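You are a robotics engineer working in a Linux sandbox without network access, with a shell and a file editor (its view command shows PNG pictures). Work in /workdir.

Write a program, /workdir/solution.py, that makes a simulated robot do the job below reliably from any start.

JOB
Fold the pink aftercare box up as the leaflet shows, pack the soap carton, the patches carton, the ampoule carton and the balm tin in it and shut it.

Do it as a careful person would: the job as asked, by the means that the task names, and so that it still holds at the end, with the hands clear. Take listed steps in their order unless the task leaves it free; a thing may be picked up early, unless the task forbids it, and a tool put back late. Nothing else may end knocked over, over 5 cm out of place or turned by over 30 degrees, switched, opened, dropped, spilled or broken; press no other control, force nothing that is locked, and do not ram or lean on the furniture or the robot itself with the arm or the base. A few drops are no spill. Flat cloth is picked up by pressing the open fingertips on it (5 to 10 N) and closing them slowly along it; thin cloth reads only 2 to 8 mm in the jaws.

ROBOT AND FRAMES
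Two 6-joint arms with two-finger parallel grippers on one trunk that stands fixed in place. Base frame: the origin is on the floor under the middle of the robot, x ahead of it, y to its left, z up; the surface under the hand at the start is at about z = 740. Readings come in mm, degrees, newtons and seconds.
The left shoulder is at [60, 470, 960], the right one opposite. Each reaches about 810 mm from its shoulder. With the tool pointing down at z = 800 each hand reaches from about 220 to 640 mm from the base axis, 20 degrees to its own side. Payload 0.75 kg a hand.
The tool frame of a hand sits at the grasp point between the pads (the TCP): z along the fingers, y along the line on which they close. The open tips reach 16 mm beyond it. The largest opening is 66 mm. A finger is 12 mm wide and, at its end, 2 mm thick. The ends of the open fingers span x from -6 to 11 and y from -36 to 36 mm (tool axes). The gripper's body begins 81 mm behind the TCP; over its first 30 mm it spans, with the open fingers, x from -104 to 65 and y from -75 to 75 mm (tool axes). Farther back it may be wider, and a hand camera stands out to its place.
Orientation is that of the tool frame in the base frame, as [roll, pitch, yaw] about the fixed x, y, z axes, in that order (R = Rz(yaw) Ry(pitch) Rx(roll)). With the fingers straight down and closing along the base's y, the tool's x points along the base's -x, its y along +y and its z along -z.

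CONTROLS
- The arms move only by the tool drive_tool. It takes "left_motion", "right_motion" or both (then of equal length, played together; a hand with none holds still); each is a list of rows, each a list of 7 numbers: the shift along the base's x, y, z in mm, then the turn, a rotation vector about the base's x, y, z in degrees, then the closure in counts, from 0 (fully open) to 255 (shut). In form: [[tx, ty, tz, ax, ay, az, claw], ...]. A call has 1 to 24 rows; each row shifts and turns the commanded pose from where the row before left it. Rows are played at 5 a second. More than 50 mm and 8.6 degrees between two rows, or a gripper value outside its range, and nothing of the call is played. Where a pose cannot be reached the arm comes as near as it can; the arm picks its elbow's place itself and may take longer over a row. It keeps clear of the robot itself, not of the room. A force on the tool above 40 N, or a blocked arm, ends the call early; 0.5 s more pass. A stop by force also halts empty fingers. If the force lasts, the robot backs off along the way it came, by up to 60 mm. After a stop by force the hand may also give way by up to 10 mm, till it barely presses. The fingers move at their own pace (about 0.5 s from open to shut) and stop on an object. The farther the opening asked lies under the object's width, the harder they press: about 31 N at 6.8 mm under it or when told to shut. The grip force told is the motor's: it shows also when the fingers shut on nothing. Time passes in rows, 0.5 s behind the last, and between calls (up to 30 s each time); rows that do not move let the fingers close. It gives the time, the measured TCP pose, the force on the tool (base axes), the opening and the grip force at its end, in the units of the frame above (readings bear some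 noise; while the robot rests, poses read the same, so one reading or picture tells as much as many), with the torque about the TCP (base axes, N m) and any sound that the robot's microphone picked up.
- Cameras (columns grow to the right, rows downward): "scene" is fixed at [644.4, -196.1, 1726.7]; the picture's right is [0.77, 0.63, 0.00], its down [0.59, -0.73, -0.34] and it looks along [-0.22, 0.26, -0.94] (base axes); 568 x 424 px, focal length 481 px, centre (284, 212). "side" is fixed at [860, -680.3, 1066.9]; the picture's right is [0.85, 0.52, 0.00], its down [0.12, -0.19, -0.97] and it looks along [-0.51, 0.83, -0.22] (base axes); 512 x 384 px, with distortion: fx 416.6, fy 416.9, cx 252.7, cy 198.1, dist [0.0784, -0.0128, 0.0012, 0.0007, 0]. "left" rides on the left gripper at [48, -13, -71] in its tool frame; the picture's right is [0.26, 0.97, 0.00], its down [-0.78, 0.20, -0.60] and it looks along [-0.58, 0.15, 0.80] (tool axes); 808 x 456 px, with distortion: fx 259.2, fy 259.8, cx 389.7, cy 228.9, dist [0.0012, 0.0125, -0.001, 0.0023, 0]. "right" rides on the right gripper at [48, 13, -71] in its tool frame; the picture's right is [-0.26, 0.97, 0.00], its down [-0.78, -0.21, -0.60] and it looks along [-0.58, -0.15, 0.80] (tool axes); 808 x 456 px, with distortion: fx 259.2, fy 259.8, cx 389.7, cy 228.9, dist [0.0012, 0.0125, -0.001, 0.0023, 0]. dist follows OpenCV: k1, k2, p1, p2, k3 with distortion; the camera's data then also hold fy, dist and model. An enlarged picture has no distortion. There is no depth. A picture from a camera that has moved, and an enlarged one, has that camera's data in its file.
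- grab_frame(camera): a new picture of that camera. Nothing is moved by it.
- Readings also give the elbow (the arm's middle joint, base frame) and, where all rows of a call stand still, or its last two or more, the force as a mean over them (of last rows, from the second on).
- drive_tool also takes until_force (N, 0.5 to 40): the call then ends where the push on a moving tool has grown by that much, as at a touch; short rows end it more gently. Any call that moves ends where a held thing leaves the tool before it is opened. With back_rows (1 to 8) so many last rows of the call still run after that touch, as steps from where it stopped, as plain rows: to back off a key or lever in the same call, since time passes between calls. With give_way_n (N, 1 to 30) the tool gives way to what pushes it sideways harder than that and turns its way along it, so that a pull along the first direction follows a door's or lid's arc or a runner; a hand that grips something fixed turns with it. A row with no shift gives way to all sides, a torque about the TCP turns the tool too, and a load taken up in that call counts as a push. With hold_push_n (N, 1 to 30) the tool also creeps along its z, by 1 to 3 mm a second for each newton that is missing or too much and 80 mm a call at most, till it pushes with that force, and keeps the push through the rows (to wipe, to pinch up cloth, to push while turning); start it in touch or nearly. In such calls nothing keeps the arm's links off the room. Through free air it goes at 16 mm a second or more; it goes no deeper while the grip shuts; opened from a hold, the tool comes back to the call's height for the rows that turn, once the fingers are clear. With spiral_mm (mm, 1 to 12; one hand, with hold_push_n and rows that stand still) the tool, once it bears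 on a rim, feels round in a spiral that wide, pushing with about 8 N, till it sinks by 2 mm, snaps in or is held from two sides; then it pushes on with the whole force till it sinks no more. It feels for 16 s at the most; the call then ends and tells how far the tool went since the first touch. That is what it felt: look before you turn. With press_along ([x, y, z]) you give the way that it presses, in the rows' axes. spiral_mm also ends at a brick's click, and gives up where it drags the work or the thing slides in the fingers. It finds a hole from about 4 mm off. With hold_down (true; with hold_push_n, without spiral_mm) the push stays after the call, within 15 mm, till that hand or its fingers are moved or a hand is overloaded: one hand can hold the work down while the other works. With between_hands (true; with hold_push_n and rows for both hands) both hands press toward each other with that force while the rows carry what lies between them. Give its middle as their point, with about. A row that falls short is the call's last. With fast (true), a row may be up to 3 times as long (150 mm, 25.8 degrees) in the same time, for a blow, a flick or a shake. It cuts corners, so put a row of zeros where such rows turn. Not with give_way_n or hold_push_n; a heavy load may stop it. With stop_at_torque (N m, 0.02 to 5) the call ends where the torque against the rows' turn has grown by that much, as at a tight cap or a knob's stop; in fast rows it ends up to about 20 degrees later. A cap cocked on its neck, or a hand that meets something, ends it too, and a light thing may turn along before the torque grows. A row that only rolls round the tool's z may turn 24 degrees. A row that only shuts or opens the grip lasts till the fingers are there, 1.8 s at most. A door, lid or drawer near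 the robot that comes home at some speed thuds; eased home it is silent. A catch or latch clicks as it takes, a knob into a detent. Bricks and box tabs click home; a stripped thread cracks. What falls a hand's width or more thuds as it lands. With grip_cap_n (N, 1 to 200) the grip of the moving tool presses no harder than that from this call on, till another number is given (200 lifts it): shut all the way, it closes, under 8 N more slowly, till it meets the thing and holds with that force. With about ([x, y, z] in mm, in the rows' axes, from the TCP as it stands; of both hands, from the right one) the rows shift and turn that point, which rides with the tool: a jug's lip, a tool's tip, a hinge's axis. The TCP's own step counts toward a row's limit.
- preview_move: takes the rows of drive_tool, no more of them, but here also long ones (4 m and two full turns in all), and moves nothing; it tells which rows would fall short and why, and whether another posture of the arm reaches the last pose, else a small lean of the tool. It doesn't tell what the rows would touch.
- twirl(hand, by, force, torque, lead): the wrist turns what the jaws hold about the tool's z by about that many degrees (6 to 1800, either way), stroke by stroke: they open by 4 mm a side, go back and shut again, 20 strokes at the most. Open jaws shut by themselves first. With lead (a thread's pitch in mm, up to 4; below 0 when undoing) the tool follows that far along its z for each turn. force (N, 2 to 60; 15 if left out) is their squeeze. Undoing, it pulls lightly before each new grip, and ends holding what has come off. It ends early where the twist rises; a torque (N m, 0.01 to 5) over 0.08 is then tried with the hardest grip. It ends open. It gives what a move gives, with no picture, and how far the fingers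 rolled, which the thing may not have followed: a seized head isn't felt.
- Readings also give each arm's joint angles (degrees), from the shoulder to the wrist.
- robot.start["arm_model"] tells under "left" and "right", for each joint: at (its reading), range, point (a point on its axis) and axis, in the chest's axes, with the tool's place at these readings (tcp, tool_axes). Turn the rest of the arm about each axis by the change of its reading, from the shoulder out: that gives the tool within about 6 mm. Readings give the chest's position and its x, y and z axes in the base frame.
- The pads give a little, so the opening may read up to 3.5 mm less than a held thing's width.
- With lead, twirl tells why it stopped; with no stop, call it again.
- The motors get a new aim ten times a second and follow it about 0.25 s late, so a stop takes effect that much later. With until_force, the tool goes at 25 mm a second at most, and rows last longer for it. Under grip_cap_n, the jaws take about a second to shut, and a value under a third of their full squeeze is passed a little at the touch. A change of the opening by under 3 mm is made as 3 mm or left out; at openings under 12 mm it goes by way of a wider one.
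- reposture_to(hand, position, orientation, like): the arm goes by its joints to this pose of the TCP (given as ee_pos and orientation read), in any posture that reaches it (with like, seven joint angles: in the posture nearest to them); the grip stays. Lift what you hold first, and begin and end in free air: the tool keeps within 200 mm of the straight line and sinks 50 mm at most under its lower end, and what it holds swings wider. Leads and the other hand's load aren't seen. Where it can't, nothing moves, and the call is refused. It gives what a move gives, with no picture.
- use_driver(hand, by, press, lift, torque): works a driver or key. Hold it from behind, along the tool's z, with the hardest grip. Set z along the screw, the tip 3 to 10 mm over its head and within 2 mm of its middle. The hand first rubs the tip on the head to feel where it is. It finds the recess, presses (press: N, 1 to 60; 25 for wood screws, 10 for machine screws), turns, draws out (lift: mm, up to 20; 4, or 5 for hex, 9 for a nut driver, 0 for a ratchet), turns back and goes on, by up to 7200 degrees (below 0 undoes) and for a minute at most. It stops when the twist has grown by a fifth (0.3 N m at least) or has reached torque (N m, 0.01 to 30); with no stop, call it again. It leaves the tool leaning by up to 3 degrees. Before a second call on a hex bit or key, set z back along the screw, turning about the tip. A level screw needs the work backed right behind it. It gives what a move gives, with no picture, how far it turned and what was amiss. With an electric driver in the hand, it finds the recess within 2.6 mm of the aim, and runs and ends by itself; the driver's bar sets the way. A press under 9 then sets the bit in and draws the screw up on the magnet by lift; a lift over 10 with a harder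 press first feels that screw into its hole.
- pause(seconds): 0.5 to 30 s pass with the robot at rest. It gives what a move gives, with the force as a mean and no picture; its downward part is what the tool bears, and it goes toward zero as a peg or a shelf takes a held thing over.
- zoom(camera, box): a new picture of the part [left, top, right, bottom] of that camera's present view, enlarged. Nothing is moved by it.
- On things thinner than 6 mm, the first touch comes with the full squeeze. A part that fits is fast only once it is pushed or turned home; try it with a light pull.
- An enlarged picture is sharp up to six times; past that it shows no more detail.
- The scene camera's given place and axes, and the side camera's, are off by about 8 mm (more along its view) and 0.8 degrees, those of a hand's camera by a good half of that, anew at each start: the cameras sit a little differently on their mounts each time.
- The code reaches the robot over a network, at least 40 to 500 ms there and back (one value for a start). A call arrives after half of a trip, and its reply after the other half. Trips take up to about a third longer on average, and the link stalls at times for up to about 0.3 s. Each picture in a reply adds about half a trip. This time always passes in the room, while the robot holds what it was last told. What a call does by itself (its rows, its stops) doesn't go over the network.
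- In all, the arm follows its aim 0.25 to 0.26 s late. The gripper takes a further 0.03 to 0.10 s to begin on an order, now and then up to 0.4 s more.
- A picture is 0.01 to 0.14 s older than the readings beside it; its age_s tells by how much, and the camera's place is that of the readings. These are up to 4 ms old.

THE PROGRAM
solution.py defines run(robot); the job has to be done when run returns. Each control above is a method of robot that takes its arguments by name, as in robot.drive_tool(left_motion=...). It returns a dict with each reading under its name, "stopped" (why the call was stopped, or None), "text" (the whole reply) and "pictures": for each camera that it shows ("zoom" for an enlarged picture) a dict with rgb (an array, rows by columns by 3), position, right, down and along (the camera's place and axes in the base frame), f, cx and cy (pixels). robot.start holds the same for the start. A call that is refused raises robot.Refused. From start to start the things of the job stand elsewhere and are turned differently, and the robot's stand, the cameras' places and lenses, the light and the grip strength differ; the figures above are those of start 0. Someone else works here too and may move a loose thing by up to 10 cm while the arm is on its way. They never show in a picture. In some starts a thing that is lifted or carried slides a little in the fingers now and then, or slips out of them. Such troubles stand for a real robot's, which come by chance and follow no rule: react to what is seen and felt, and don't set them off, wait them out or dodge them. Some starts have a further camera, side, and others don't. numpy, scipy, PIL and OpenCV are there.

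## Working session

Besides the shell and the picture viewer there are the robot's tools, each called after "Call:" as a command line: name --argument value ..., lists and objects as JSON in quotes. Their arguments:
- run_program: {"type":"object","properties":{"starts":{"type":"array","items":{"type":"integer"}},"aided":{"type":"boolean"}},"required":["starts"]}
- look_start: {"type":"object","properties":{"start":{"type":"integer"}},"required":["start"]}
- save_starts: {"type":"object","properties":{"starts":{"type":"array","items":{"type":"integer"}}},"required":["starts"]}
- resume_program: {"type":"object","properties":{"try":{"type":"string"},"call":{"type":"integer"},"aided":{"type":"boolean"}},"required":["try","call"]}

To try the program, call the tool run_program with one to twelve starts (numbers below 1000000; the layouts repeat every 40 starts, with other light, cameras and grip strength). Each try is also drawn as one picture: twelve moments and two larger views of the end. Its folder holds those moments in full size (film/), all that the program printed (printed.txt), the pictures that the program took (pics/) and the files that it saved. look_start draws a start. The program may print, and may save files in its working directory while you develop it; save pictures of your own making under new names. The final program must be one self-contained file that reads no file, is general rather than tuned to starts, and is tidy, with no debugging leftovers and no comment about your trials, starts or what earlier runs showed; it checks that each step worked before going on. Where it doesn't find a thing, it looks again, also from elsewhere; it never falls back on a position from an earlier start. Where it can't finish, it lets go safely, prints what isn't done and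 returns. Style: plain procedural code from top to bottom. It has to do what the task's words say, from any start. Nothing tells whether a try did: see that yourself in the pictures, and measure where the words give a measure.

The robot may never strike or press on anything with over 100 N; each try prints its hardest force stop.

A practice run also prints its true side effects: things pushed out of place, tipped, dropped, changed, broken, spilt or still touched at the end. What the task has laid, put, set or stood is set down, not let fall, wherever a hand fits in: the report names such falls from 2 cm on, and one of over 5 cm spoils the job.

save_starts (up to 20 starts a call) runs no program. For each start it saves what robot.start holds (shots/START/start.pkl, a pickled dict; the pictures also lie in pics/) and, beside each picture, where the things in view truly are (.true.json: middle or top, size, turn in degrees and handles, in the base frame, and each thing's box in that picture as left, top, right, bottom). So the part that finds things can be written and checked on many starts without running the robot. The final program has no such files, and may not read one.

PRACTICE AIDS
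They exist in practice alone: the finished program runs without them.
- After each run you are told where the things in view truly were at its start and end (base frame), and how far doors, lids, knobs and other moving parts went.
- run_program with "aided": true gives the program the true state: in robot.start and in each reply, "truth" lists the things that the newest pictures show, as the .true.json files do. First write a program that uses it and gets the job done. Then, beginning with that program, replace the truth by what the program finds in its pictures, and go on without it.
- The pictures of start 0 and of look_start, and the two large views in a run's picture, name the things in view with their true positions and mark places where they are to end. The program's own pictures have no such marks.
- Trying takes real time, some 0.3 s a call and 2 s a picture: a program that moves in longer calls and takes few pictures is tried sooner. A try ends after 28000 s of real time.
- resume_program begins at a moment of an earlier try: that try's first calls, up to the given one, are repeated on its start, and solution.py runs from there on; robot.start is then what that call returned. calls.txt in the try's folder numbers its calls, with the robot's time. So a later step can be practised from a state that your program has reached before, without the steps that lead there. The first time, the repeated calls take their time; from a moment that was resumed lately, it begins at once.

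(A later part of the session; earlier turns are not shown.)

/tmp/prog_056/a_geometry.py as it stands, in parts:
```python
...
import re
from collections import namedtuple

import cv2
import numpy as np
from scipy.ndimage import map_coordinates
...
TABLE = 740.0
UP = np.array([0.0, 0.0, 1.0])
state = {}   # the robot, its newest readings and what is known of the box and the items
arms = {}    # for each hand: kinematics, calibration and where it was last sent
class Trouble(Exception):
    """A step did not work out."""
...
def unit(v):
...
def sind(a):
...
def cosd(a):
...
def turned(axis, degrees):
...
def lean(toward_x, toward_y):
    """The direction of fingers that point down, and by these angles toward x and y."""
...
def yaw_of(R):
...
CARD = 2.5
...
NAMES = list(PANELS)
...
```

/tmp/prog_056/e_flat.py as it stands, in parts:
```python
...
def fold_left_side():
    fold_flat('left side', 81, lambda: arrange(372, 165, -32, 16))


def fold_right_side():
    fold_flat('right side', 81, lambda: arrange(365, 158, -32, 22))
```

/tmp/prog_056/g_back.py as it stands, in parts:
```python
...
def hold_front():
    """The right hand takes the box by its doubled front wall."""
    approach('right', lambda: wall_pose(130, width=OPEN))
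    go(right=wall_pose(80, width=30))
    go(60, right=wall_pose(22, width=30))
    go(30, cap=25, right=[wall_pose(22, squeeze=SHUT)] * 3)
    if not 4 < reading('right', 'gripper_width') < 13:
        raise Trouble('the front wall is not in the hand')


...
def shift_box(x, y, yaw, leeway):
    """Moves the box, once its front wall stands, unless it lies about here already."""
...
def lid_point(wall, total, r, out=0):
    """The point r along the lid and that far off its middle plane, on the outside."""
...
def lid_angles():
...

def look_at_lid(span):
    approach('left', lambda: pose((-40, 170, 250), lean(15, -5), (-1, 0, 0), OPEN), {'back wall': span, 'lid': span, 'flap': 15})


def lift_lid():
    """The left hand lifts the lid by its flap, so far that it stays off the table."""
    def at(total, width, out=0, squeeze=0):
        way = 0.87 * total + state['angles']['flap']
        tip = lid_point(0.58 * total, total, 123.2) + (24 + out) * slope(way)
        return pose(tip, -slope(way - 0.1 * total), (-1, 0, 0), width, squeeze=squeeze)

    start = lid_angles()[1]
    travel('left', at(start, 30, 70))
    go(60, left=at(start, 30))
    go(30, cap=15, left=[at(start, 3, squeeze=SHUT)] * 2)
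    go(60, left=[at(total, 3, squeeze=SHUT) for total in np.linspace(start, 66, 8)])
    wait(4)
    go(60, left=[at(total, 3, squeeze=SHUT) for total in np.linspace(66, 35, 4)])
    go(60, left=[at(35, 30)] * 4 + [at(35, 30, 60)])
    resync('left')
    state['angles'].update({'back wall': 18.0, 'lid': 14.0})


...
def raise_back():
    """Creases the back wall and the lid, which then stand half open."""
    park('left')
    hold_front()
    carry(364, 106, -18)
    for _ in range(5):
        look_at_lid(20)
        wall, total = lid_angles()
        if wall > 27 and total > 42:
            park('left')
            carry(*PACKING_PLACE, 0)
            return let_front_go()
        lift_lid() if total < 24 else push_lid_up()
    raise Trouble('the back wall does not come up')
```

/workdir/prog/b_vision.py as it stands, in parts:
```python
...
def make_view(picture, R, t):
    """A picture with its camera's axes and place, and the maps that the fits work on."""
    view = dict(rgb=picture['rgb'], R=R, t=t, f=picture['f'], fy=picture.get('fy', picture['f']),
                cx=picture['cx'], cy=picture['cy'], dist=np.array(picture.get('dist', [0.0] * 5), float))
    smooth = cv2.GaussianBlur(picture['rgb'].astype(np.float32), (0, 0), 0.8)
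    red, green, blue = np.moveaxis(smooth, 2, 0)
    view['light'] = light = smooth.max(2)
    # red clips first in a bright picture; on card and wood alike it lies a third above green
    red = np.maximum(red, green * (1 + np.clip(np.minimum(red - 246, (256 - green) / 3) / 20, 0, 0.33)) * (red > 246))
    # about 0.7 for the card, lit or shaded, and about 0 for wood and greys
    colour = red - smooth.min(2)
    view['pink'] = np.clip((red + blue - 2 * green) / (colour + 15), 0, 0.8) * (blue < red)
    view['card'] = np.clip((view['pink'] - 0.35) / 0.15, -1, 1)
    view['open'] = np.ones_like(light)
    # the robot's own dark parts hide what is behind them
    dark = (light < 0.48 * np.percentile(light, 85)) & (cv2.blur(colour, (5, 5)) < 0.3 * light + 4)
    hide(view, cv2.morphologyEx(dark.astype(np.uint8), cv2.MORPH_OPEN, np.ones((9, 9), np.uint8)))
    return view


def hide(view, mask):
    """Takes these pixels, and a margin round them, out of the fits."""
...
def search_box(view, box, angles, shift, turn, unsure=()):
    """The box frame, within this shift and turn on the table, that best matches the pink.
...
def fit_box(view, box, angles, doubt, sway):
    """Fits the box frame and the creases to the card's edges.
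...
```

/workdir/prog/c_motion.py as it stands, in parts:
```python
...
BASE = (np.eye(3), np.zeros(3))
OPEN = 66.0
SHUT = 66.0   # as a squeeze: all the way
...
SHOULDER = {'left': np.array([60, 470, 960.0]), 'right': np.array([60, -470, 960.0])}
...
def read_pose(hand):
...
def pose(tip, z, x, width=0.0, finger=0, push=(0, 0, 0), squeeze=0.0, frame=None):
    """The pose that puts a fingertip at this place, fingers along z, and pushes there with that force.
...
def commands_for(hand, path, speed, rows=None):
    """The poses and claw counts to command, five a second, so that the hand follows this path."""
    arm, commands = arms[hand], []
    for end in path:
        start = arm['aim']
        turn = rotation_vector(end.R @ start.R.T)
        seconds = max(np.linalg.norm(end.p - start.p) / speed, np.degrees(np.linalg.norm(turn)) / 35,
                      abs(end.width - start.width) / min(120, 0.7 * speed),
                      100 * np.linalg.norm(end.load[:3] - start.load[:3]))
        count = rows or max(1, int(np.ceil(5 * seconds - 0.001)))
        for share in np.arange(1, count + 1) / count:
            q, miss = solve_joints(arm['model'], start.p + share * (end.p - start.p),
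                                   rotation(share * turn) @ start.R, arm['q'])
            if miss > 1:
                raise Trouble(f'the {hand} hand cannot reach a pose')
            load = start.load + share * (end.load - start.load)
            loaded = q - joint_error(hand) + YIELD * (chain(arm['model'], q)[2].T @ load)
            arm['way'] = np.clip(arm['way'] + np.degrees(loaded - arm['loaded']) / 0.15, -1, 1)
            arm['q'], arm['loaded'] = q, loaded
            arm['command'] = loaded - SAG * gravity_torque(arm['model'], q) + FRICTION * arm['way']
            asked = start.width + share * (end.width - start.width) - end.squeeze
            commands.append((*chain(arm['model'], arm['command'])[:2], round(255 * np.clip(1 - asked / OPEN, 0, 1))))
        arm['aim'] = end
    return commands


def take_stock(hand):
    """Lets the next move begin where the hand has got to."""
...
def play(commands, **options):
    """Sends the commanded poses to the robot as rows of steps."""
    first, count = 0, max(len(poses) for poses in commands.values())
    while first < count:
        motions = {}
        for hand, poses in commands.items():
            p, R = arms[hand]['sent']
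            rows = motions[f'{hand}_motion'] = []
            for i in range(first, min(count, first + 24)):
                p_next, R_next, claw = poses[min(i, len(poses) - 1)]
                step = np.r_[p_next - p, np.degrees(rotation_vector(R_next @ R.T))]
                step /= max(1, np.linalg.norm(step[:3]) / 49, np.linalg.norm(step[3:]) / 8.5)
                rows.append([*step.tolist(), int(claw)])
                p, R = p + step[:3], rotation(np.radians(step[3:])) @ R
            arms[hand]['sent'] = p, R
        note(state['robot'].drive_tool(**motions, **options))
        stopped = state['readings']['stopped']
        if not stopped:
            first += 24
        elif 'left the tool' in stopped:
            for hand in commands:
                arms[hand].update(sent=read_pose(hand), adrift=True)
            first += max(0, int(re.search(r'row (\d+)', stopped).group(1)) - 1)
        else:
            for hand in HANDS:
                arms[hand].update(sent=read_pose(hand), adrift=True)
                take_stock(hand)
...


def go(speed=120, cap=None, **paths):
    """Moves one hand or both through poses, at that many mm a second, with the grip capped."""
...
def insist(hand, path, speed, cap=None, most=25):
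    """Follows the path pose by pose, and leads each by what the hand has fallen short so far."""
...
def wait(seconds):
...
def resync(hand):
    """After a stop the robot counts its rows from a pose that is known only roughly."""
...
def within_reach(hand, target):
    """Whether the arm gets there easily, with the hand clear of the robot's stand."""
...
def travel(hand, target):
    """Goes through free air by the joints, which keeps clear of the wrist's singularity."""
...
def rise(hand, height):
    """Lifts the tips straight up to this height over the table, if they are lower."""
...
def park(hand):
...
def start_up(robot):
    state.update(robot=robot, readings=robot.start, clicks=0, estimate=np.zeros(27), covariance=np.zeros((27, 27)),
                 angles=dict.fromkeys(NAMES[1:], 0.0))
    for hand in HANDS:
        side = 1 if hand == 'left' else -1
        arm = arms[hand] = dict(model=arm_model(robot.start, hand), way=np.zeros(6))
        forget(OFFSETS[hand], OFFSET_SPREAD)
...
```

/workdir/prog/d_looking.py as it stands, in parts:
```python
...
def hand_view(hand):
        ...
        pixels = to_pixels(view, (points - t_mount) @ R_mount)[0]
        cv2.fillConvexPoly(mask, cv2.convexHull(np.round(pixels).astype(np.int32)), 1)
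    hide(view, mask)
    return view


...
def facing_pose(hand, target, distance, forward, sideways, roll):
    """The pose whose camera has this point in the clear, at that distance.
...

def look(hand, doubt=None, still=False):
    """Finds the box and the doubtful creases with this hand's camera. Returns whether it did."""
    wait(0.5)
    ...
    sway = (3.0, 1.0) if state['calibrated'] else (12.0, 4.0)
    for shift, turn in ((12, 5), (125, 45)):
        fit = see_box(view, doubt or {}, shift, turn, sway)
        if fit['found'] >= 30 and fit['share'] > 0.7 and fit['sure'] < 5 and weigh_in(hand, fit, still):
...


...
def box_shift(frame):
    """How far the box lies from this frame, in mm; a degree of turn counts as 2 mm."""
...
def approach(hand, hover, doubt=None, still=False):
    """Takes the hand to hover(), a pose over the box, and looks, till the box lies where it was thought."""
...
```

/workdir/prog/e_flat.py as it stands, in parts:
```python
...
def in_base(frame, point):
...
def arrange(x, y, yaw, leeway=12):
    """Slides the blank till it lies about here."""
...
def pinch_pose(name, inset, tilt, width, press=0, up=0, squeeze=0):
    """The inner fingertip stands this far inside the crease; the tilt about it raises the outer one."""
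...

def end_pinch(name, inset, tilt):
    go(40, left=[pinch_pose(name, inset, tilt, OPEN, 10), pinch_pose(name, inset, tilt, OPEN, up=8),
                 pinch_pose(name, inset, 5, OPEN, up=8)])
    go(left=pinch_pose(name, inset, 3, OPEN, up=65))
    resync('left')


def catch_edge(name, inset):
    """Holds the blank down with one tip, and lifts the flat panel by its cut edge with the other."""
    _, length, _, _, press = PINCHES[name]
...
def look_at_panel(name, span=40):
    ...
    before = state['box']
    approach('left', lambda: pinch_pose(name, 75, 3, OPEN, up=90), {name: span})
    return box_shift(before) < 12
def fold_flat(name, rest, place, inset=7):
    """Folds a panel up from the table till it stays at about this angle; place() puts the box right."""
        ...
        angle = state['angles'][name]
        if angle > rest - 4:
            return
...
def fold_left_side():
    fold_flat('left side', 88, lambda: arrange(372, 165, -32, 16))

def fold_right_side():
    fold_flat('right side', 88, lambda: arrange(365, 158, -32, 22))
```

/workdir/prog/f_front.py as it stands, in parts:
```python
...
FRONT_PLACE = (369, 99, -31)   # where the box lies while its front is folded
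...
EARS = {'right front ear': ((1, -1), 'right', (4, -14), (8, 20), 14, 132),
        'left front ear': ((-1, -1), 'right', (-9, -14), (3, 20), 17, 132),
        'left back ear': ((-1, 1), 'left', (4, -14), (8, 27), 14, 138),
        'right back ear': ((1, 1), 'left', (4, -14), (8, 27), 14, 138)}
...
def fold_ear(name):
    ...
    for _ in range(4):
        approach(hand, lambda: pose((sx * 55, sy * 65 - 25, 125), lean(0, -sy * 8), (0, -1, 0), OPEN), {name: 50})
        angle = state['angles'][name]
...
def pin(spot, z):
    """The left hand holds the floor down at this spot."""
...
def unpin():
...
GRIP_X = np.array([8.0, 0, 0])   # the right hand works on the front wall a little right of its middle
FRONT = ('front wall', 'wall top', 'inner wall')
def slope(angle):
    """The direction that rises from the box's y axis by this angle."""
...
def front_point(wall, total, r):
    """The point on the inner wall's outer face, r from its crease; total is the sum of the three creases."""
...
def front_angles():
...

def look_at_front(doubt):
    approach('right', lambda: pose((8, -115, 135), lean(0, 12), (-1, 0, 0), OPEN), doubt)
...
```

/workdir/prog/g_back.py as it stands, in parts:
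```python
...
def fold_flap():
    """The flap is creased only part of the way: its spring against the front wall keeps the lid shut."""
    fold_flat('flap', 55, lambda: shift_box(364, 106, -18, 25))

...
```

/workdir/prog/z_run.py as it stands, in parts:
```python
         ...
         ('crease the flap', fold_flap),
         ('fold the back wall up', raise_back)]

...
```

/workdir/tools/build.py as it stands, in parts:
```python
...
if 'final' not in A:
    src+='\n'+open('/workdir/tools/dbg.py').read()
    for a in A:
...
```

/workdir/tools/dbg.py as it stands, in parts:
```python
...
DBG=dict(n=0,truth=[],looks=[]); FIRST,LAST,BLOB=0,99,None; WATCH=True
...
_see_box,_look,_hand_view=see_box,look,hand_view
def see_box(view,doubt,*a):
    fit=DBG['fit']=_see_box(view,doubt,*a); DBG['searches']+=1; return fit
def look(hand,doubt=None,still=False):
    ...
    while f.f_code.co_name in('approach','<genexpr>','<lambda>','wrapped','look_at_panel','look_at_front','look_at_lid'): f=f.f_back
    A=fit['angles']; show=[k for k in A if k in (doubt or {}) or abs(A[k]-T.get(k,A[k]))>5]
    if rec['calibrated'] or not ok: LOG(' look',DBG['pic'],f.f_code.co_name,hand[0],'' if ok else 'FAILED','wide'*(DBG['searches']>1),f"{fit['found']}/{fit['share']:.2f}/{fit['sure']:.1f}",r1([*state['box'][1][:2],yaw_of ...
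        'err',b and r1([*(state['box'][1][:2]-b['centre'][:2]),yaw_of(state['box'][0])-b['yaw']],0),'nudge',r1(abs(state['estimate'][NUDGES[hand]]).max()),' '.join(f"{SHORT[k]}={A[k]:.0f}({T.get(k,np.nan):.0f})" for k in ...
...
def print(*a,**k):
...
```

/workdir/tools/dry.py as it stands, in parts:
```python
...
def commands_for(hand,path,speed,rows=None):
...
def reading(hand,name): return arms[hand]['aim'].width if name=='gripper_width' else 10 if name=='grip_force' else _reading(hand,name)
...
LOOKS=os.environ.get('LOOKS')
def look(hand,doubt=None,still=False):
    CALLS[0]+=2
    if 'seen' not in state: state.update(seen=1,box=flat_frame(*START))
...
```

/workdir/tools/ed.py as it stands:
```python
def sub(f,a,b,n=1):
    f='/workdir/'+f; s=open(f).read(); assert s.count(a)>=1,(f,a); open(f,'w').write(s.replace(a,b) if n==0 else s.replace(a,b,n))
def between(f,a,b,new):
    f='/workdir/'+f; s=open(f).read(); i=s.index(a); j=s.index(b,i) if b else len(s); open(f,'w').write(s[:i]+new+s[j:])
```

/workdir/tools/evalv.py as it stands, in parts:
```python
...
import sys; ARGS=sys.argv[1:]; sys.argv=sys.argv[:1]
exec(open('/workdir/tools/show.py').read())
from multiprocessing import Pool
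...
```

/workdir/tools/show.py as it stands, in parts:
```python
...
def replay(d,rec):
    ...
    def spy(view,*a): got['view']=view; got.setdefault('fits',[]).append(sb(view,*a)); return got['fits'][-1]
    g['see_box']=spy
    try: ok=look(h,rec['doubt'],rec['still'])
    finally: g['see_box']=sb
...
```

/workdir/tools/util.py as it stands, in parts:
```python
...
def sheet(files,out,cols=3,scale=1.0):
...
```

```bash
cd /workdir && cat > /tmp/e1.py <<'E'
exec(open('/workdir/tools/ed.py').read())
between('prog/d_looking.py','def see_box(','def look(','''def around(name, span):
    """Guesses at a crease, this far to either side of its last known angle."""
    angle = state['angles'][name]
    return [{name: guess} for guess in np.arange(max(0, angle - span), angle + span + 1, 10)]


def see_box(view, guesses, shift, turn, sway):
    """Searches the view for the box, and fits it from each guess at its doubtful creases."""
    angles = state['angles']
    doubtful = [name for name in angles if any(name in guess for guess in guesses)]
    box = search_box(view, state['box'], angles, shift, turn, doubtful) if shift else state['box']
    spreads = {name: 2.0 if abs(angles[name]) > 3 else 0.7 for name in angles} | dict.fromkeys(doubtful, 6.0)
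    fits = [fit_box(view, box, angles | guess, spreads, sway) for guess in [{}, *guesses]]
    return max(fits, key=lambda fit: fit['score'])


''')
sub('prog/d_looking.py','def look(hand, doubt=None, still=False):','def look(hand, guesses=(), still=False):')
sub('prog/d_looking.py','''    for shift, turn in ((12, 5), (125, 45)):
        fit = see_box(view, doubt or {}, shift, turn, sway)''','''    for shift, turn in ((12, 5), (0, 0), (125, 45)):
        fit = see_box(view, guesses, shift, turn, sway)''')
sub('prog/d_looking.py','doubt=None','guesses=()',0)
sub('prog/d_looking.py','(hand, doubt','(hand, guesses',0)
sub('prog/b_vision.py','''    hide(view, cv2.morphologyEx(dark.astype(np.uint8), cv2.MORPH_OPEN, np.ones((9, 9), np.uint8)))
''','''    hide(view, cv2.morphologyEx(dark.astype(np.uint8), cv2.MORPH_OPEN, np.ones((9, 9), np.uint8)))
    # what is burnt out to white may be anything
    hide(view, cv2.morphologyEx((smooth.min(2) > 243).astype(np.uint8), cv2.MORPH_OPEN, np.ones((5, 5), np.uint8)))
''')
# tools
sub('tools/dbg.py','def look(hand,doubt=None,still=False):\n    rec=dict(hand=hand,doubt=doubt or {},','def look(hand,doubt=(),still=False):\n    rec=dict(hand=hand,doubt=doubt,')
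sub('tools/dbg.py','if k in (doubt or {}) or','if any(k in g for g in doubt) or')
sub('tools/dbg.py',"'wide'*(DBG['searches']>1)","['','','direct','wide'][DBG['searches']]")
sub('tools/dry.py','def look(hand,doubt=None,still=False):\n    CALLS[0]+=2','def look(hand,doubt=(),still=False):\n    CALLS[0]+=2; doubt={k:1 for g in doubt for k in g}')
sub('tools/show.py',"    g['see_box']=spy\n    try: ok=look(h,rec['doubt'],rec['still'])","    g['see_box']=spy; G=rec['doubt']\n    if isinstance(G,dict): G=[x for k,s in G.items() for x in around(k,s)]\n    rec['doubt']={k:1 for x in G for k in x}\n    try: ok=look(h,G,rec['still'])")
E
python3 /tmp/e1.py && python3 tools/show.py 057_start11 83 111 97
```

```text
057_start11 83 l ok 1 110/0.90/0.8 err [-3.9, -2.3, 0.1] ls=24(25)~2.7
057_start11 111 l ok 1 114/0.91/0.7 err [-4.0, -2.3, -0.4] ls=40(40)~2.1
057_start11 97 l ok 1 168/0.98/0.6 err [-4.6, -2.5, 0.1] ls=20(25)~3.0
```

View /tmp/a.png

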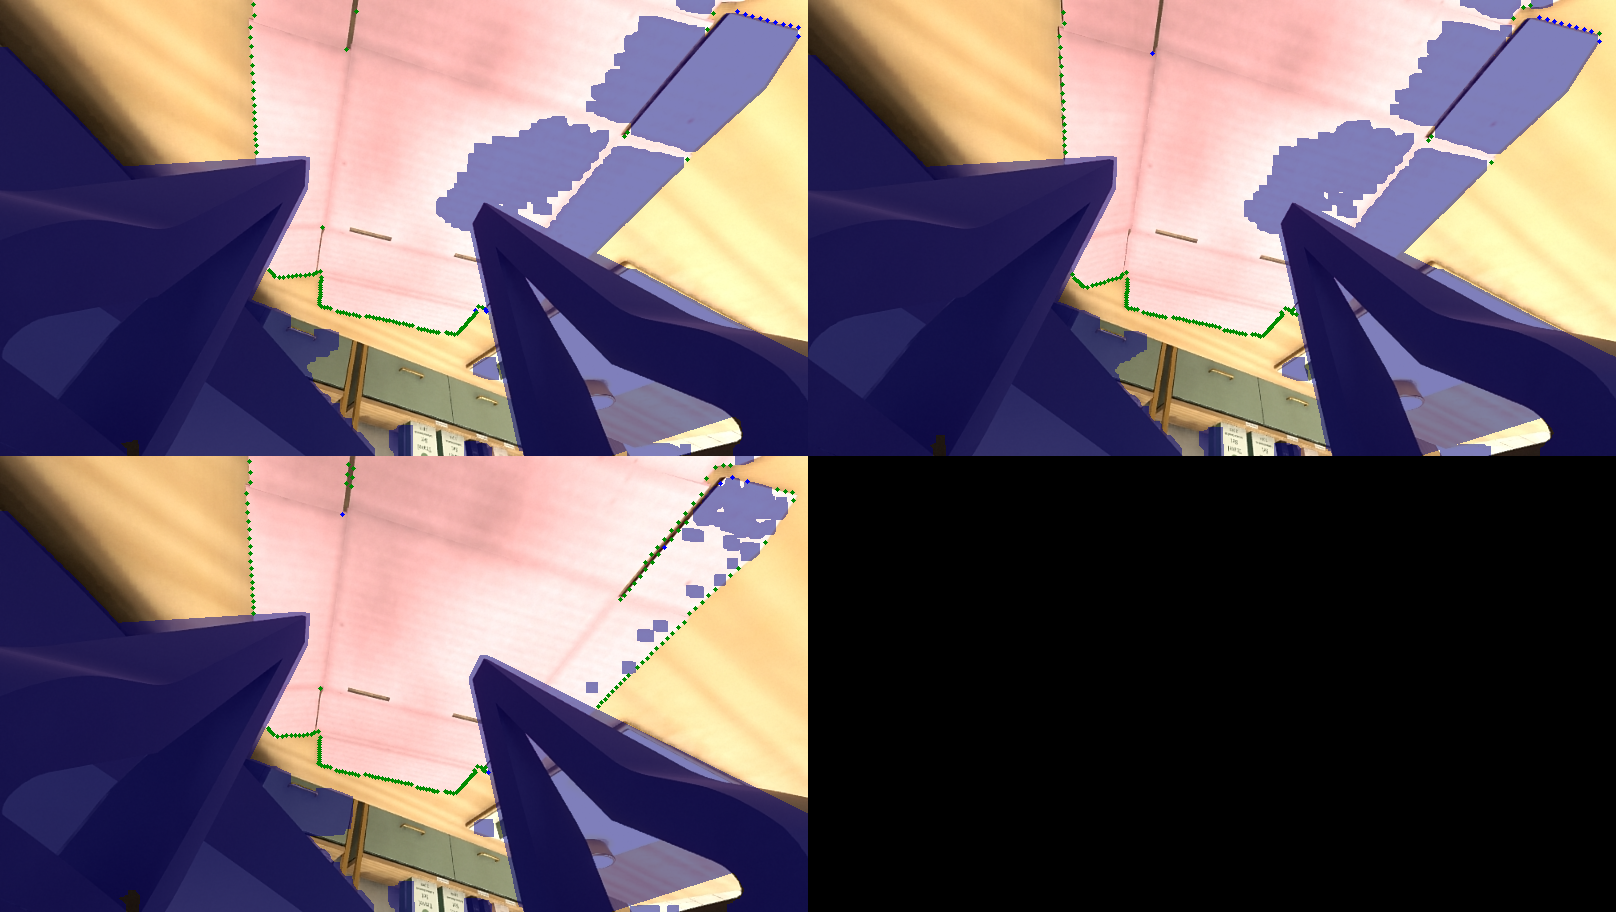

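```bash
cd /workdir && cat > /tmp/e2.py <<'E'
exec(open('/workdir/tools/ed.py').read())
sub('prog/e_flat.py',"fold_flat('left side', 88,","fold_flat('left side', 81,")
sub('prog/e_flat.py',"fold_flat('right side', 88,","fold_flat('right side', 81,")
sub('prog/e_flat.py',"if angle > rest - 4:","if angle > rest - 5:")
sub('prog/e_flat.py',"OPEN, up=90), {name: span})","OPEN, up=90), around(name, span))")
sub('prog/e_flat.py',"OPEN), {name: 50})","OPEN), around(name, 50))")
between('prog/e_flat.py','def end_pinch(','def catch_edge(','''def end_pinch(name, inset, tilt):
    aim = arms['left']['aim']
    go(40, left=[aim._replace(load=aim.load / 2), pinch_pose(name, inset, tilt, OPEN, 8),
                 pinch_pose(name, inset, tilt, OPEN, up=8), pinch_pose(name, inset, 5, OPEN, up=8)])
    go(left=pinch_pose(name, inset, 3, OPEN, up=65))
    resync('left')


''')
between('prog/f_front.py','def look_at_front(',None,'''# the three creases at the stages that the front goes through
FRONT_STAGES = [dict(zip(FRONT, angles)) for angles in (
    (0, 0, 0), (0, 9, 13), (15, 12, 12), (30, 15, 12), (45, 15, 10), (55, 18, 20), (45, 30, 25), (55, 35, 35),
    (45, 45, 45), (55, 50, 55), (65, 55, 65), (78, 70, 90), (90, 84, 96))]


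def look_at_front(guesses=()):
    approach('right', lambda: pose((8, -115, 135), lean(0, 12), (-1, 0, 0), OPEN), guesses)


def loosen_inner_wall():
    """Creases the inner wall so that a fingertip fits under its edge."""
    for _ in range(6):
        arrange(*FRONT_PLACE, 20)
        before = state['box']
        approach('left', lambda: pinch_pose('inner wall', 75, 3, OPEN, up=90))
        if box_shift(before) < 12 and catch_edge('inner wall', 8):
            return state['angles'].update(FRONT_STAGES[1])
    raise Trouble('the inner wall does not come up')


def raise_front():
    """The near finger of the right hand lifts the inner wall's edge, and the front wall with it."""
    def at(total, push=0, off=(0, 0, 0)):
        wall = np.interp(total, (start, 100, 135), (first_wall, 54, 76))
        # the edge rides on the pad, till the wall is steep enough for the tip to reach its face
        on_pad, on_tip = front_point(wall, total, 48.5) - 16 * slope(120), front_point(wall, total, 33)
        tip = on_pad + np.clip((total - 55) / 25, 0, 1) * (on_tip - on_pad)
        tip[2] = max(tip[2], 3)
        return pose(tip + off, lean(0, np.interp(total, (80, 150), (24, 16))), (-1, 0, 0), 50, -1, push * slope(90 - total))

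    first_wall, start = front_angles()
    go(right=[at(start, off=(0, -20, 80)), at(start, off=(0, -16, 10))])
    go(30, right=[at(start, off=(0, -12, 0)), at(start, off=(0, 2, 0))])
    go(40, right=[at(total, 2, (0, 3, 0)) for total in np.linspace(start, 100, 6)[1:]]
       + [at(total, 3) for total in (115, 128, 138)])
    wait(5)
    go(60, right=[at(total) for total in (120, 100, 85)] + [at(85, off=(0, -20, 15)), at(85, off=(0, -20, 60))])
    resync('right')
    state['angles'].update(FRONT_STAGES[4])


def wall_pose(height, down=0, width=9, squeeze=0):
    """The right hand's fingers stand on either side of the doubled front wall."""
    return pose(GRIP_X + (0, -63, height), lean(0, 2), (-1, 0, 0), width, push=-down * UP, squeeze=squeeze)


def roll_front():
    """The far finger rolls the inner wall in while the near one backs the front wall, and both then pinch them."""
    def at(total, push=0, off=(0, 0, 0)):
        wall = min(first_wall + 0.5 * (total - start), np.interp(total, (120, 180, 235, 255), (72, 79, 86, 88)))
        tilt = np.interp(total, (130, 200, 255), (16, 7, 2))
        tip = front_point(wall, total, 39.5) + np.interp(total, (100, 180, 235), (0, 1, 2)) * slope(270 - total)
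        width = min(OPEN, ((tip - (0, -66.5, 1.2)) @ slope(90 - wall) + 2) / cosd(90 - wall - tilt))
        return pose(tip + off, lean(0, tilt), (-1, 0, 0), width if total > 185 else OPEN, 1, push * slope(90 - total))

    first_wall, start = front_angles()
    start = min(start, 175)
    clear = 12 * slope(270 - start)
    go(right=[at(start, off=clear + (0, -3, 40)), at(start, off=clear + (0, 0, 4))])
    stages = [*np.linspace(start, 180, int((180 - start) / 22) + 2)[1:], 195, 210, 225, 240, 255]
    insist('right', [at(start, off=clear / 3)] + [at(total, 3 + 1.5 * (total > 180)) for total in stages], 35, cap=12)
    go(30, cap=10, right=[wall_pose(15, 3, squeeze=SHUT)] * 8)


def press_tabs_home(clicks):
    """While the right hand pinches the doubled wall, the left presses on its ridge till this many clicks are heard."""
    def at(height, press=0):
        return pose((-68, -62.5, height), lean(21, -10), (0, -1, 0), push=-press * UP)

    aside, pinch = pose((-110, 30, 115), lean(21, -10), (0, -1, 0)), wall_pose(15, 3, squeeze=SHUT)
    unpin()
    go(left=[aside, at(90), at(68)])
    for press in (22, 27, 31):
        go(25, left=[at(56), at(54, 5)])
        go(30, cap=28, right=[pinch] * 7)
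        go(30, cap=10, right=[pinch] * 3)
        go(25, left=[at(54, share * press) for share in (0.4, 0.6, 0.8, 1) for _ in range(2)])
        wait(1)
        if state['clicks'] >= clicks:
            break
    go(30, cap=5, right=[pinch] * 3)
    wait(6)
    inside = pose(GRIP_X + (0, -43, 16), lean(0, 2), (-1, 0, 0), 40, 1)
    go(30, right=[wall_pose(15, squeeze=SHUT), inside, inside])
    wait(2)
    go(left=[at(56), at(90), aside])
    rise('right', 90)
    state['angles'].update(FRONT_STAGES[-1])
    state['angles'].update(dict.fromkeys(('left side', 'right side', 'left front ear', 'right front ear'), 89.0))


def fold_front():
    """Raises the front wall and rolls the inner wall in over the ears, till its tabs hold."""
    pinned = False
    for _ in range(8):
        wall, total = front_angles()
        if wall > 80 and total > 240:
            return
        if total < 15:
            if pinned:
                park('right')
                unpin()
            loosen_inner_wall()
            arrange(*FRONT_PLACE, 12)
            pinned = False
        if not pinned:
            pin((-45, 50), lean(10, -22))
            look_at_front()
        pinned = wall < 30
        if wall < 30:
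            raise_front()
        else:
            clicks = state['clicks'] + 2
            roll_front()
            press_tabs_home(clicks)
        look_at_front(FRONT_STAGES)
    raise Trouble('the front wall does not hold')
''')
sub('prog/g_back.py',"go(30, cap=25, right=[wall_pose(22, squeeze=SHUT)] * 3)","go(30, cap=14, right=[wall_pose(22, squeeze=SHUT)] * 5)")
between('prog/g_back.py','def look_at_lid(','def lift_lid(','''LID_STAGES = [{'back wall': wall, 'lid': lid} for wall, lid in (
    (0, 0), (10, 8), (18, 14), (27, 15), (35, 16), (35, 30), (45, 20), (48, 40))]


def look_at_lid():
    approach('left', lambda: pose((-40, 170, 250), lean(15, -5), (-1, 0, 0), OPEN), LID_STAGES + around('flap', 10))


''')
sub('prog/g_back.py',"look_at_lid(20)","look_at_lid()")
E
python3 /tmp/e2.py && cat tools/dry_extra.py; python3 - <<'E'
import sys; sys.path.insert(0,'/workdir/tools')
import util,glob
print([f for f in glob.glob('/workdir/runs/04[89]*/pics/*right.png')])
E
```

```text
['/workdir/runs/049_start5/pics/706_right.png', '/workdir/runs/049_start5/pics/752_right.png', '/workdir/runs/049_start5/pics/726_right.png']Traceback (most recent call last):
  File "/tmp/e2.py", line 6, in <module>
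    sub('prog/e_flat.py',"OPEN), {name: 50})","OPEN), around(name, 50))")
    ~~~^^^^^^^^^^^^^^^^^^^^^^^^^^^^^^^^^^^^^^^^^^^^^^^^^^^^^^^^^^^^^^^^^^
  File "<string>", line 2, in sub
AssertionError: ('/workdir/prog/e_flat.py', 'OPEN), {name: 50})')
```

```bash
cd /workdir && sed -i '2,5d' /tmp/e2.py && sed -i "s#sub('prog/e_flat.py',\"OPEN), {name: 50})\"#sub('prog/f_front.py',\"OPEN), {name: 50})\"#" /tmp/e2.py && head -3 /tmp/e2.py && python3 /tmp/e2.py && cat tools/dry_extra.py; grep -n "81\|around" prog/e_flat.py; python3 - <<'E'
import sys; sys.path.insert(0,'/workdir/tools')
import util,glob
util.sheet(['/workdir/runs/049_start5/pics/706_right.png', '/workdir/runs/049_start5/pics/752_right.png','/workdir/shots/3/pics/000_right.png','/workdir/shots/11/pics/000_right.png'],'/tmp/a.png',2)
E
```

```text
exec(open('/workdir/tools/ed.py').read())
sub('prog/f_front.py',"OPEN), {name: 50})","OPEN), around(name, 50))")
between('prog/e_flat.py','def end_pinch(','def catch_edge(','''def end_pinch(name, inset, tilt):
_fe=fold_ear
_look=look
def look(hand,doubt=None,still=False):
    for n in EARS:
        if state['angles'][n]==70: state['angles'][n]=80.
    return _look(hand,doubt,still)
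_rd=reading
def reading(hand,name): return _rd(hand,name)
186:    approach('left', lambda: pinch_pose(name, 75, 3, OPEN, up=90), around(name, span))
211:    fold_flat('left side', 81, lambda: arrange(372, 165, -32, 16))
215:    fold_flat('right side', 81, lambda: arrange(365, 158, -32, 22))
```

View /tmp/a.png

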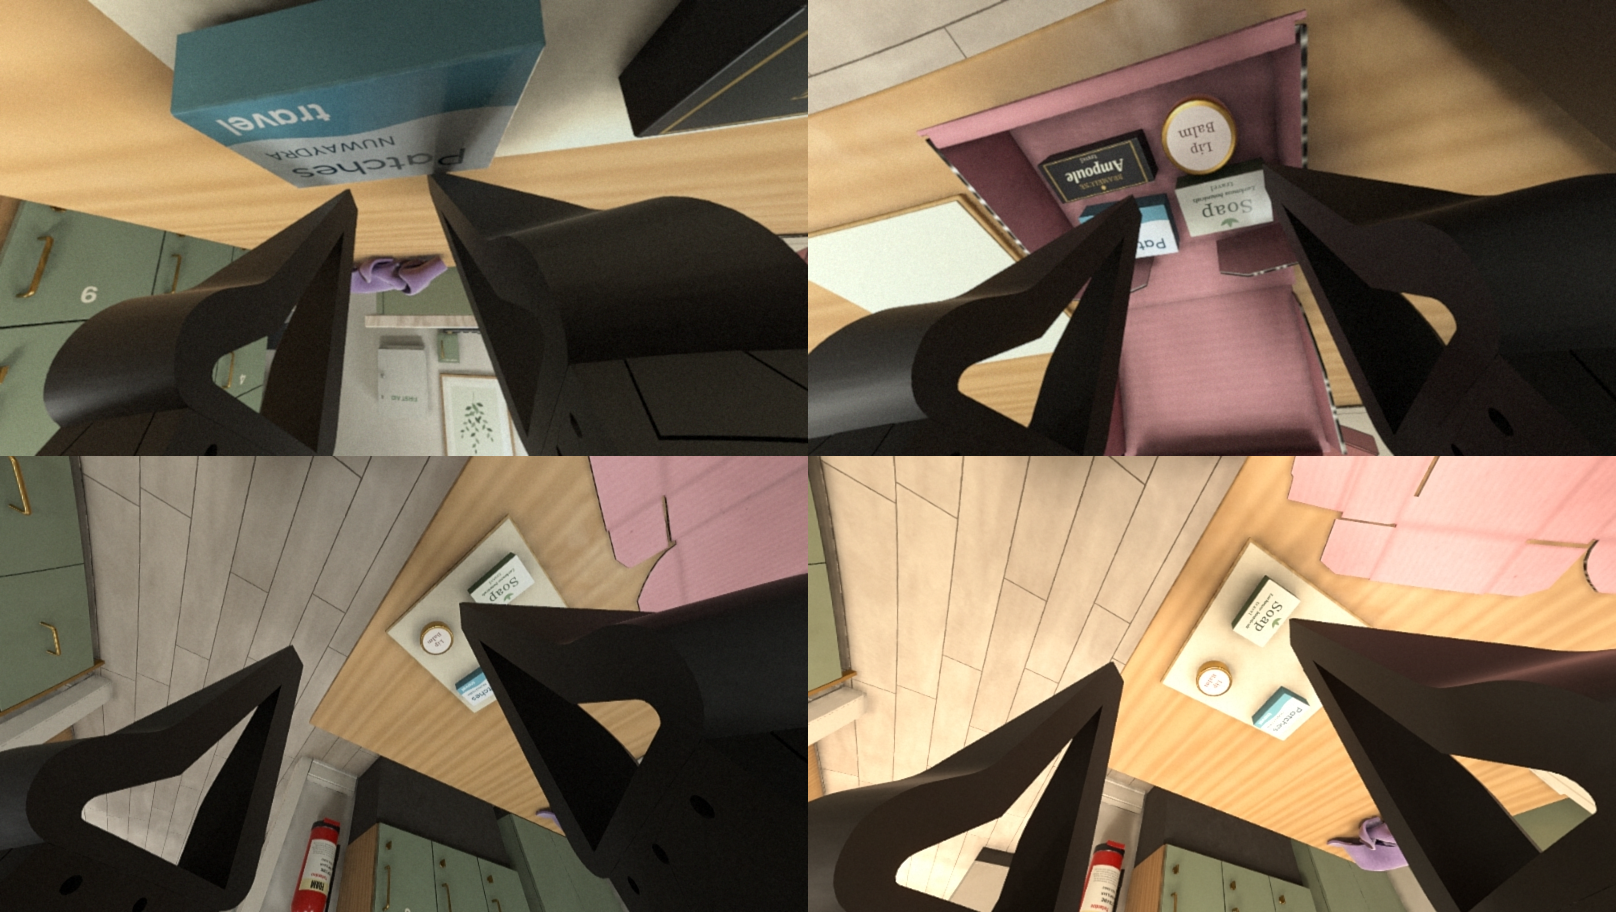

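```bash
cd /workdir && cat > prog/h_items.py <<'E'


# ---------------------------------------------------------------- seeing the items

# size, place in the box, and how far the hand that holds it leans toward the lid
ITEMS = {'soap carton': ((62, 42, 20), (-37, 26), 7), 'patches carton': ((66, 46, 18), (37, 25), 7),
         'ampoule carton': ((70, 30, 19), (37, -22), 0), 'balm tin': ((46, 46, 18), (-34, -22), 10)}
BOARD = 8.0   # the thickness of the board on which the items are laid out


def outward_at(point):
    return unit((point - SHOULDER['right']) * (1, 1, 0))


def item_frame(name, x, y, height, yaw):
    """The frame under an item's middle, its y pointing away from the right shoulder as well as its shape allows."""
    t = np.array([x, y, TABLE + height])
    R, outward = turned(UP, yaw), outward_at(t)
    if name == 'balm tin':
        return np.array([np.cross(outward, UP), outward, UP]).T, t
    return (R if R[:, 1] @ outward > 0 else R @ turned(UP, 180)), t


def look_for(name, around, span):
    return False
E
cat > prog/i_pack.py <<'E'


# ---------------------------------------------------------------- packing

PACKING_PLACE = (318, 30, -46)
SEARCH_SPOTS = [(520, -85), (420, 0), (600, -170), (600, 20), (400, -140), (300, 90)]
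ITEM_VIEWS = [(22, 0, 0), (32, 0, 0), (8, 0, 0), (15, 25, 0), (15, -25, 0)]   # forward lean, sideways lean, roll


def item_views(point, distance):
    """Takes the right hand to each of its slanting views of this point that it can reach."""
    for view in ITEM_VIEWS:
        target = facing_pose('right', point, distance, *view)
        if within_reach('right', target):
            travel('right', target)
            yield


def see_item(name):
    """Looks at an item from near, where it was last seen."""
    return name in state['items'] and any(
        look_for(name, state['items'][name][1], 110) for _ in islice(item_views(state['items'][name][1], 190), 2))


def find_item(name):
    """Looks for an item where it was last seen, and then all round."""
    rise('right', 90)
    if see_item(name):
        return
    for x, y in SEARCH_SPOTS:
        spot = np.array([x, y, TABLE])
        if any(look_for(name, spot, 170) for _ in islice(item_views(spot, 300), 1)) and see_item(name):
            return
    raise Trouble(f'the {name} is not to be seen')


def grip_pose(name, frame, up=0, gap=0, press=0):
    """The fingers stand on either side of an item that lies at this frame, with a gap of so much in all."""
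    size, _, tilt = ITEMS[name]
    across = (0, -1, 0) if name == 'balm tin' else (-1, 0, 0)
    return pose((0, 0, 8 + up), lean(0, tilt), across, min(OPEN, size[1] + gap), push=-press * UP, frame=frame)


def pick_up(name):
    """Takes an item by its long sides. Returns whether it is in the hand."""
    before = state['items'][name]
    travel('right', grip_pose(name, before, 55, OPEN))
    if not look_for(name, before[1], 12):
        return False
    frame = state['items'][name]
    go(80, right=[grip_pose(name, frame, 22, 14), grip_pose(name, frame, 0, 14)])
    go(60, cap=10, right=[grip_pose(name, frame)._replace(squeeze=SHUT)] * 5)
    if abs(reading('right', 'gripper_width') - ITEMS[name][0][1]) > 5:
        go(60, right=[grip_pose(name, frame, 0, 14)] * 3 + [grip_pose(name, frame, 80, 14)])
        return False
    arms['right']['holds'] = name
    return True


def set_down(frame):
    """Lowers the held item till it rests at this frame, and lets it go."""
    name = arms['right']['holds']
    go(60, right=grip_pose(name, frame, 8))
    go(20, right=grip_pose(name, frame, press=2))
    arms['right']['holds'] = None
    state['items'][name] = frame
    go(40, right=[grip_pose(name, frame, gap=4)] * 4)
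    go(60, right=grip_pose(name, frame, 75, 4))
    resync('right')


def rake_plan(name):
    """The way in which an item has to be pulled, square to one of its sides, and how far, to come within reach."""
    R, t = state['items'][name]
    way = min((sign * R[:, axis] for sign in (1, -1) for axis in (0, 1)), key=lambda way: way @ outward_at(t))
    for pull in range(0, 200, 5):
        if within_reach('right', grip_pose(name, (R, t + pull * way))):
            break
    return way, pull + 10 * (pull > 0)


def in_the_way(name, point, way, pull):
    """Whether something at this point would hinder pulling the item so, or gripping it afterward."""
    offset = point - state['items'][name][1]
    return abs(offset @ np.cross(UP, way)) < 68 and 0 < offset @ way < pull + 62


def move_aside(other, name, way, pull):
    """Moves the other item out of the way, to where one was taken from before."""
    free = [frame for frame in state['vacated'] if not in_the_way(name, frame[1], way, pull)
            and all(np.linalg.norm(frame[1] - t) > 70 for _, t in state['items'].values())]
    if not free or rake_plan(other)[1] > 0:
        return False
    find_item(other)
    if pick_up(other):
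        R, t = free[-1]
        goal = item_frame(other, t[0], t[1], t[2] - TABLE, yaw_of(R))
        go(60, right=[grip_pose(other, state['items'][other], 12), grip_pose(other, goal, 12)])
        set_down(goal)
    return True


def rake(name, way, pull):
    """The slanting fingers bear on the item's far upper edge, and pull it nearer."""
    (R, t), size = state['items'][name], ITEMS[name][0]
    depth = 35 if name == 'balm tin' else np.abs(way @ R) @ size
    start = t + size[2] * UP - way * (depth / 2 + 11)
    reach = start - SHOULDER['right']

    def at(pulled, up=0, press=0):
        tilt = np.degrees(np.arcsin(np.clip((np.linalg.norm(reach[:2]) - pulled / 2 - 578) / 221, 0.3, 0.8)))
        tip = start + pulled * way + UP * (up - 11 / np.tan(np.radians(tilt + 18)))
        return pose(tip, sind(tilt) * outward_at(start) - cosd(tilt) * UP, way, 24, push=-press * UP, frame=BASE)

    travel('right', at(0, 60))
    go(right=at(0, 14))
    go(20, right=[at(0), at(0, press=3)])
    go(50, right=[at(pulled, press=3) for pulled in np.linspace(0, pull, 6)[1:]])
    go(40, right=[at(pull), at(pull - 6, 15)])
    go(right=at(pull - 6, 70))
    state['items'][name] = R, t + pull * way


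def place_in_box(name):
    return state['box'][0], in_base(state['box'], (*ITEMS[name][1], CARD))


def packed(name):
    """Whether the item was last seen lying on the floor of the box, clear of where the wings and the flap go."""
    R, t = state['items'][name]
    middle = (t - state['box'][1]) @ state['box'][0]
    half = np.full(2, 23) if name == 'balm tin' else np.abs(state['box'][0].T @ R)[:2, :2] @ ITEMS[name][0][:2] / 2
    return middle[2] < 5 and np.all(np.abs(middle[:2] - (0, 2)) + half < (78, 55))


def put_in_box(name):
    """Carries the held item over the wall and sets it down in its place; or back, if the box is not to be found."""
    origin = state['items'][name]
    go(80, right=grip_pose(name, origin, 72 + TABLE - origin[1][2]))
    try:
        approach('right', lambda: grip_pose(name, place_in_box(name), 72))
    except Trouble:
        if arms['right']['holds']:
            travel('right', grip_pose(name, origin, 72))
            set_down(origin)
        raise
    go(right=grip_pose(name, place_in_box(name), 62))
    set_down(place_in_box(name))
    state['vacated'].append(origin)


def pack(name):
    """Puts one item in the box, and pulls it nearer first if it lies beyond the reach of an upright hand."""
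    for _ in range(10):
        shift_box(*PACKING_PLACE, 25)
        find_item(name)
        if packed(name):
            return
        way, pull = rake_plan(name)
        if pull > 0:
            hindering = [other for other in state['items']
                         if other != name and in_the_way(name, state['items'][other][1], way, pull)]
            if not any(move_aside(other, name, way, pull) for other in hindering):
                rake(name, way, pull)
        elif pick_up(name):
            put_in_box(name)
    raise Trouble(f'the {name} does not get into the box')


def find_items():
    park('left')
    for name in ITEMS:
        find_item(name)
E
cat > prog/j_shut.py <<'E'


# ---------------------------------------------------------------- shutting the lid

SHUTTING_PLACE = (365, 85, -42)
SHUT_LID = {'back wall': 88.0, 'lid': 92.0, 'flap': 87.0, 'left wing': 90.0, 'right wing': 90.0,
            'left back ear': 90.0, 'right back ear': 90.0}


def corner_pose(total, wall=90, push=0, off=(0, 0, 0)):
    """The left hand's front finger lies on the lid, and its rear one comes to stand behind the back wall."""
    tilt = np.interp(total, (50, 100, 143, 160, 180), (40, 46, 51, 41, 28))
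    r = np.interp(total, (95, 135), (85, 48))
    out = 2.5 + max(0, (123 - r) * np.tan(np.radians(115 - tilt - total))) * (total < 100)
    width = min(OPEN, (68.5 - lid_point(90, max(total, 137), 48, 2.5)[1]) / cosd(tilt))
    return pose(lid_point(wall, total, r, out) + off, lean(0, -tilt), (-1, 0, 0), width, -1, push * slope(total + 90))


def front_pose(y, z):
    return pose((0, y, z), lean(0, 30), (0, -1, 0), 24)


def tuck_pose(total, flap, out=0, r=30, push=0):
    """The right hand's tips lie against the flap, r from its crease."""
    inward = slope(total + flap + 90)
    tip = lid_point(90, total, 123.2) + r * slope(total + flap) - (1.2 + out) * inward
    tip -= 5 * slope(30) * np.clip(inward @ slope(30) / 0.3, -1, 1)
    return pose(tip, lean(0, 30), (0, -1, 0), 24, push=push * inward)


def swing_lid_over():
    """The right hand keeps the box from sliding while the left pushes the lid over, and holds it there."""
    wall, start = lid_angles()
    rise('left', 220)
    travel('left', corner_pose(start, wall, off=(0, 32, 100)))
    travel('right', front_pose(-95, 100))
    go(right=front_pose(-90, 34))
    go(30, right=front_pose(-73, 34))
    go(left=[corner_pose(start, wall, off=(0, 32, 5)), corner_pose(start, wall, off=8 * slope(start - 90))])
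    go(50, left=[corner_pose(total, np.interp(total, (start, 110, 130), (wall, 78, 90)), 1.5)
                 for total in (start, 60, 70, 80, 90, 100, 110, 120, 130, 137, 143) if total >= start])


def tuck_flap():
    """The right hand bends the flap and guides it in behind the front wall; the left then presses the lid home."""
    flap = state['angles']['flap']
    go(right=[front_pose(-115, 50), tuck_pose(143, flap, 30, 70), tuck_pose(143, flap, 20)])
    go(40, right=[tuck_pose(143, now, push=max(0, now - flap) / 12) for now in np.linspace(flap, 100, 5)])
    stages = [(150, 148, 104, 30), (156, 153, 108, 30), (161, 158, 109, 30), (165, 162, 106, 28), (169, 166, 102, 22)]
    play({'left': commands_for('left', [corner_pose(total, push=4) for total, _, _, _ in stages], 200, rows=2),
          'right': commands_for('right', [tuck_pose(total, now, r=r, push=5) for _, total, now, r in stages], 200, rows=2)})
    go(60, right=[tuck_pose(166, 102, 15, 22), tuck_pose(166, 102, 50, 0)])
    go(30, left=[corner_pose(total, push=5) for total in (172, 176, 180)] + [corner_pose(182, push=12)])
    wait(4)
    go(30, left=[corner_pose(180), corner_pose(180, off=(0, 5, 30))])
    go(left=corner_pose(180, off=(0, 5, 150)))
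    state['angles'].update(SHUT_LID)


def shut_lid():
    for _ in range(4):
        shift_box(*SHUTTING_PLACE, 15)
        approach('right', lambda: front_pose(-110, 130)._replace(width=OPEN))
        park('right')
        look_at_lid(still=True)
        swing_lid_over()
        tuck_flap()
        park('right')
        wait(5)
        look_at_lid()
        if lid_angles()[1] > 172:
            return park('left')
    raise Trouble('the lid does not stay shut')
E
rm prog/h_pack.py; cat > /tmp/e3.py <<'E'
exec(open('/workdir/tools/ed.py').read())
sub('prog/a_geometry.py','from collections import namedtuple\n','from collections import namedtuple\nfrom functools import partial\nfrom itertools import islice\n')
sub('prog/z_run.py',"raise_back)]","""raise_back),
         ('find the items', find_items),
         *[(f'pack the {name}', partial(pack, name)) for name in ITEMS],
         ('shut the lid', shut_lid)]""")
sub('prog/c_motion.py',"            asked = start.width + share * (end.width - start.width) - end.squeeze\n","            asked = 0 if arm['holds'] else start.width + share * (end.width - start.width) - end.squeeze\n")
sub('prog/c_motion.py',"way=np.zeros(6))","way=np.zeros(6), holds=None)")
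sub('prog/c_motion.py',"angles=dict.fromkeys(NAMES[1:], 0.0))","angles=dict.fromkeys(NAMES[1:], 0.0), items={}, vacated=[])")
sub('prog/c_motion.py',"        elif 'left the tool' in stopped:","        elif 'left the tool' in stopped and not arms['right']['holds']:")
sub('prog/c_motion.py',"""                arms[hand].update(sent=read_pose(hand), adrift=True)
                take_stock(hand)
""","""                arms[hand].update(sent=read_pose(hand), adrift=True)
                take_stock(hand)
            if 'left the tool' in stopped:
                arms['right']['holds'] = None
""")
sub('prog/g_back.py',"(45, 20), (48, 40))]","(45, 20), (48, 40), (52, 52), (60, 60), (75, 80), (88, 92))]")
sub('prog/g_back.py',"def look_at_lid():","def look_at_lid(still=False):")
sub('prog/g_back.py',"LID_STAGES + around('flap', 10))","LID_STAGES + around('flap', 10), still)")
sub('prog/g_back.py',"fold_flat('flap', 55,","fold_flat('flap', 52,")
sub('prog/d_looking.py',"""        cv2.fillConvexPoly(mask, cv2.convexHull(np.round(pixels).astype(np.int32)), 1)
    hide(view, mask)""","""        cv2.fillConvexPoly(mask, cv2.convexHull(np.round(pixels).astype(np.int32)), 1)
    hide(view, mask)""")
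E
python3 /tmp/e3.py; cat > tools/dry_extra.py <<'E'
_look=look
def look(hand,doubt=(),still=False):
    for n in EARS:
        if state['angles'][n]==70: state['angles'][n]=80.
    return _look(hand,doubt,still)
BY=float(os.environ.get('BY',-48)); BP=np.array([float(v) for v in os.environ.get('BP','551,-87').split(',')])
def look_for(name,around,span):
    CALLS[0]+=2
    if name not in state['items']:
        o=dict(zip(ITEMS,[(-50,-55),(50,55),(-50,55),(50,-55)]))[name]; state['items'][name]=item_frame(name,*(BP+turned(UP,BY)[:2,:2]@o),8,BY)
    return True
_rake,_ma=rake,move_aside
def rake(name,way,pull): print('   rake',name,pull); _rake(name,way,pull)
def move_aside(*a): r=_ma(*a); print('   aside',a[:2],r); return r
E
python3 tools/dry.py
```

```text
fold the front ears in 178 fold_ear<fold_front_ears r plat=4
roll the front wall in 247 press_tabs_home<fold_front l hands=13 | press_tabs_home<fold_front r hands=17
fold the back ears in 279 fold_ear<fold_back_ears l hands=17 | let_front_go<fold_back_ears r hands=20 | travel<park<fold_back_ears r hands=19
   aside ('balm tin', 'patches carton') True
   rake patches carton 70
pack the patches carton 524 rake<rake<pack r lim1=3 | pick_up<pack r lim1=6
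   aside ('balm tin', 'ampoule carton') True
   rake ampoule carton 90
pack the ampoule carton 572 rake<rake<pack r lim1=4 | pick_up<pack r lim1=7
pack the balm tin 594 set_down<put_in_box<pack r plat=14
shut the lid 633 swing_lid_over<shut_lid l body=0 | tuck_flap<shut_lid l body=1
calls 633
```

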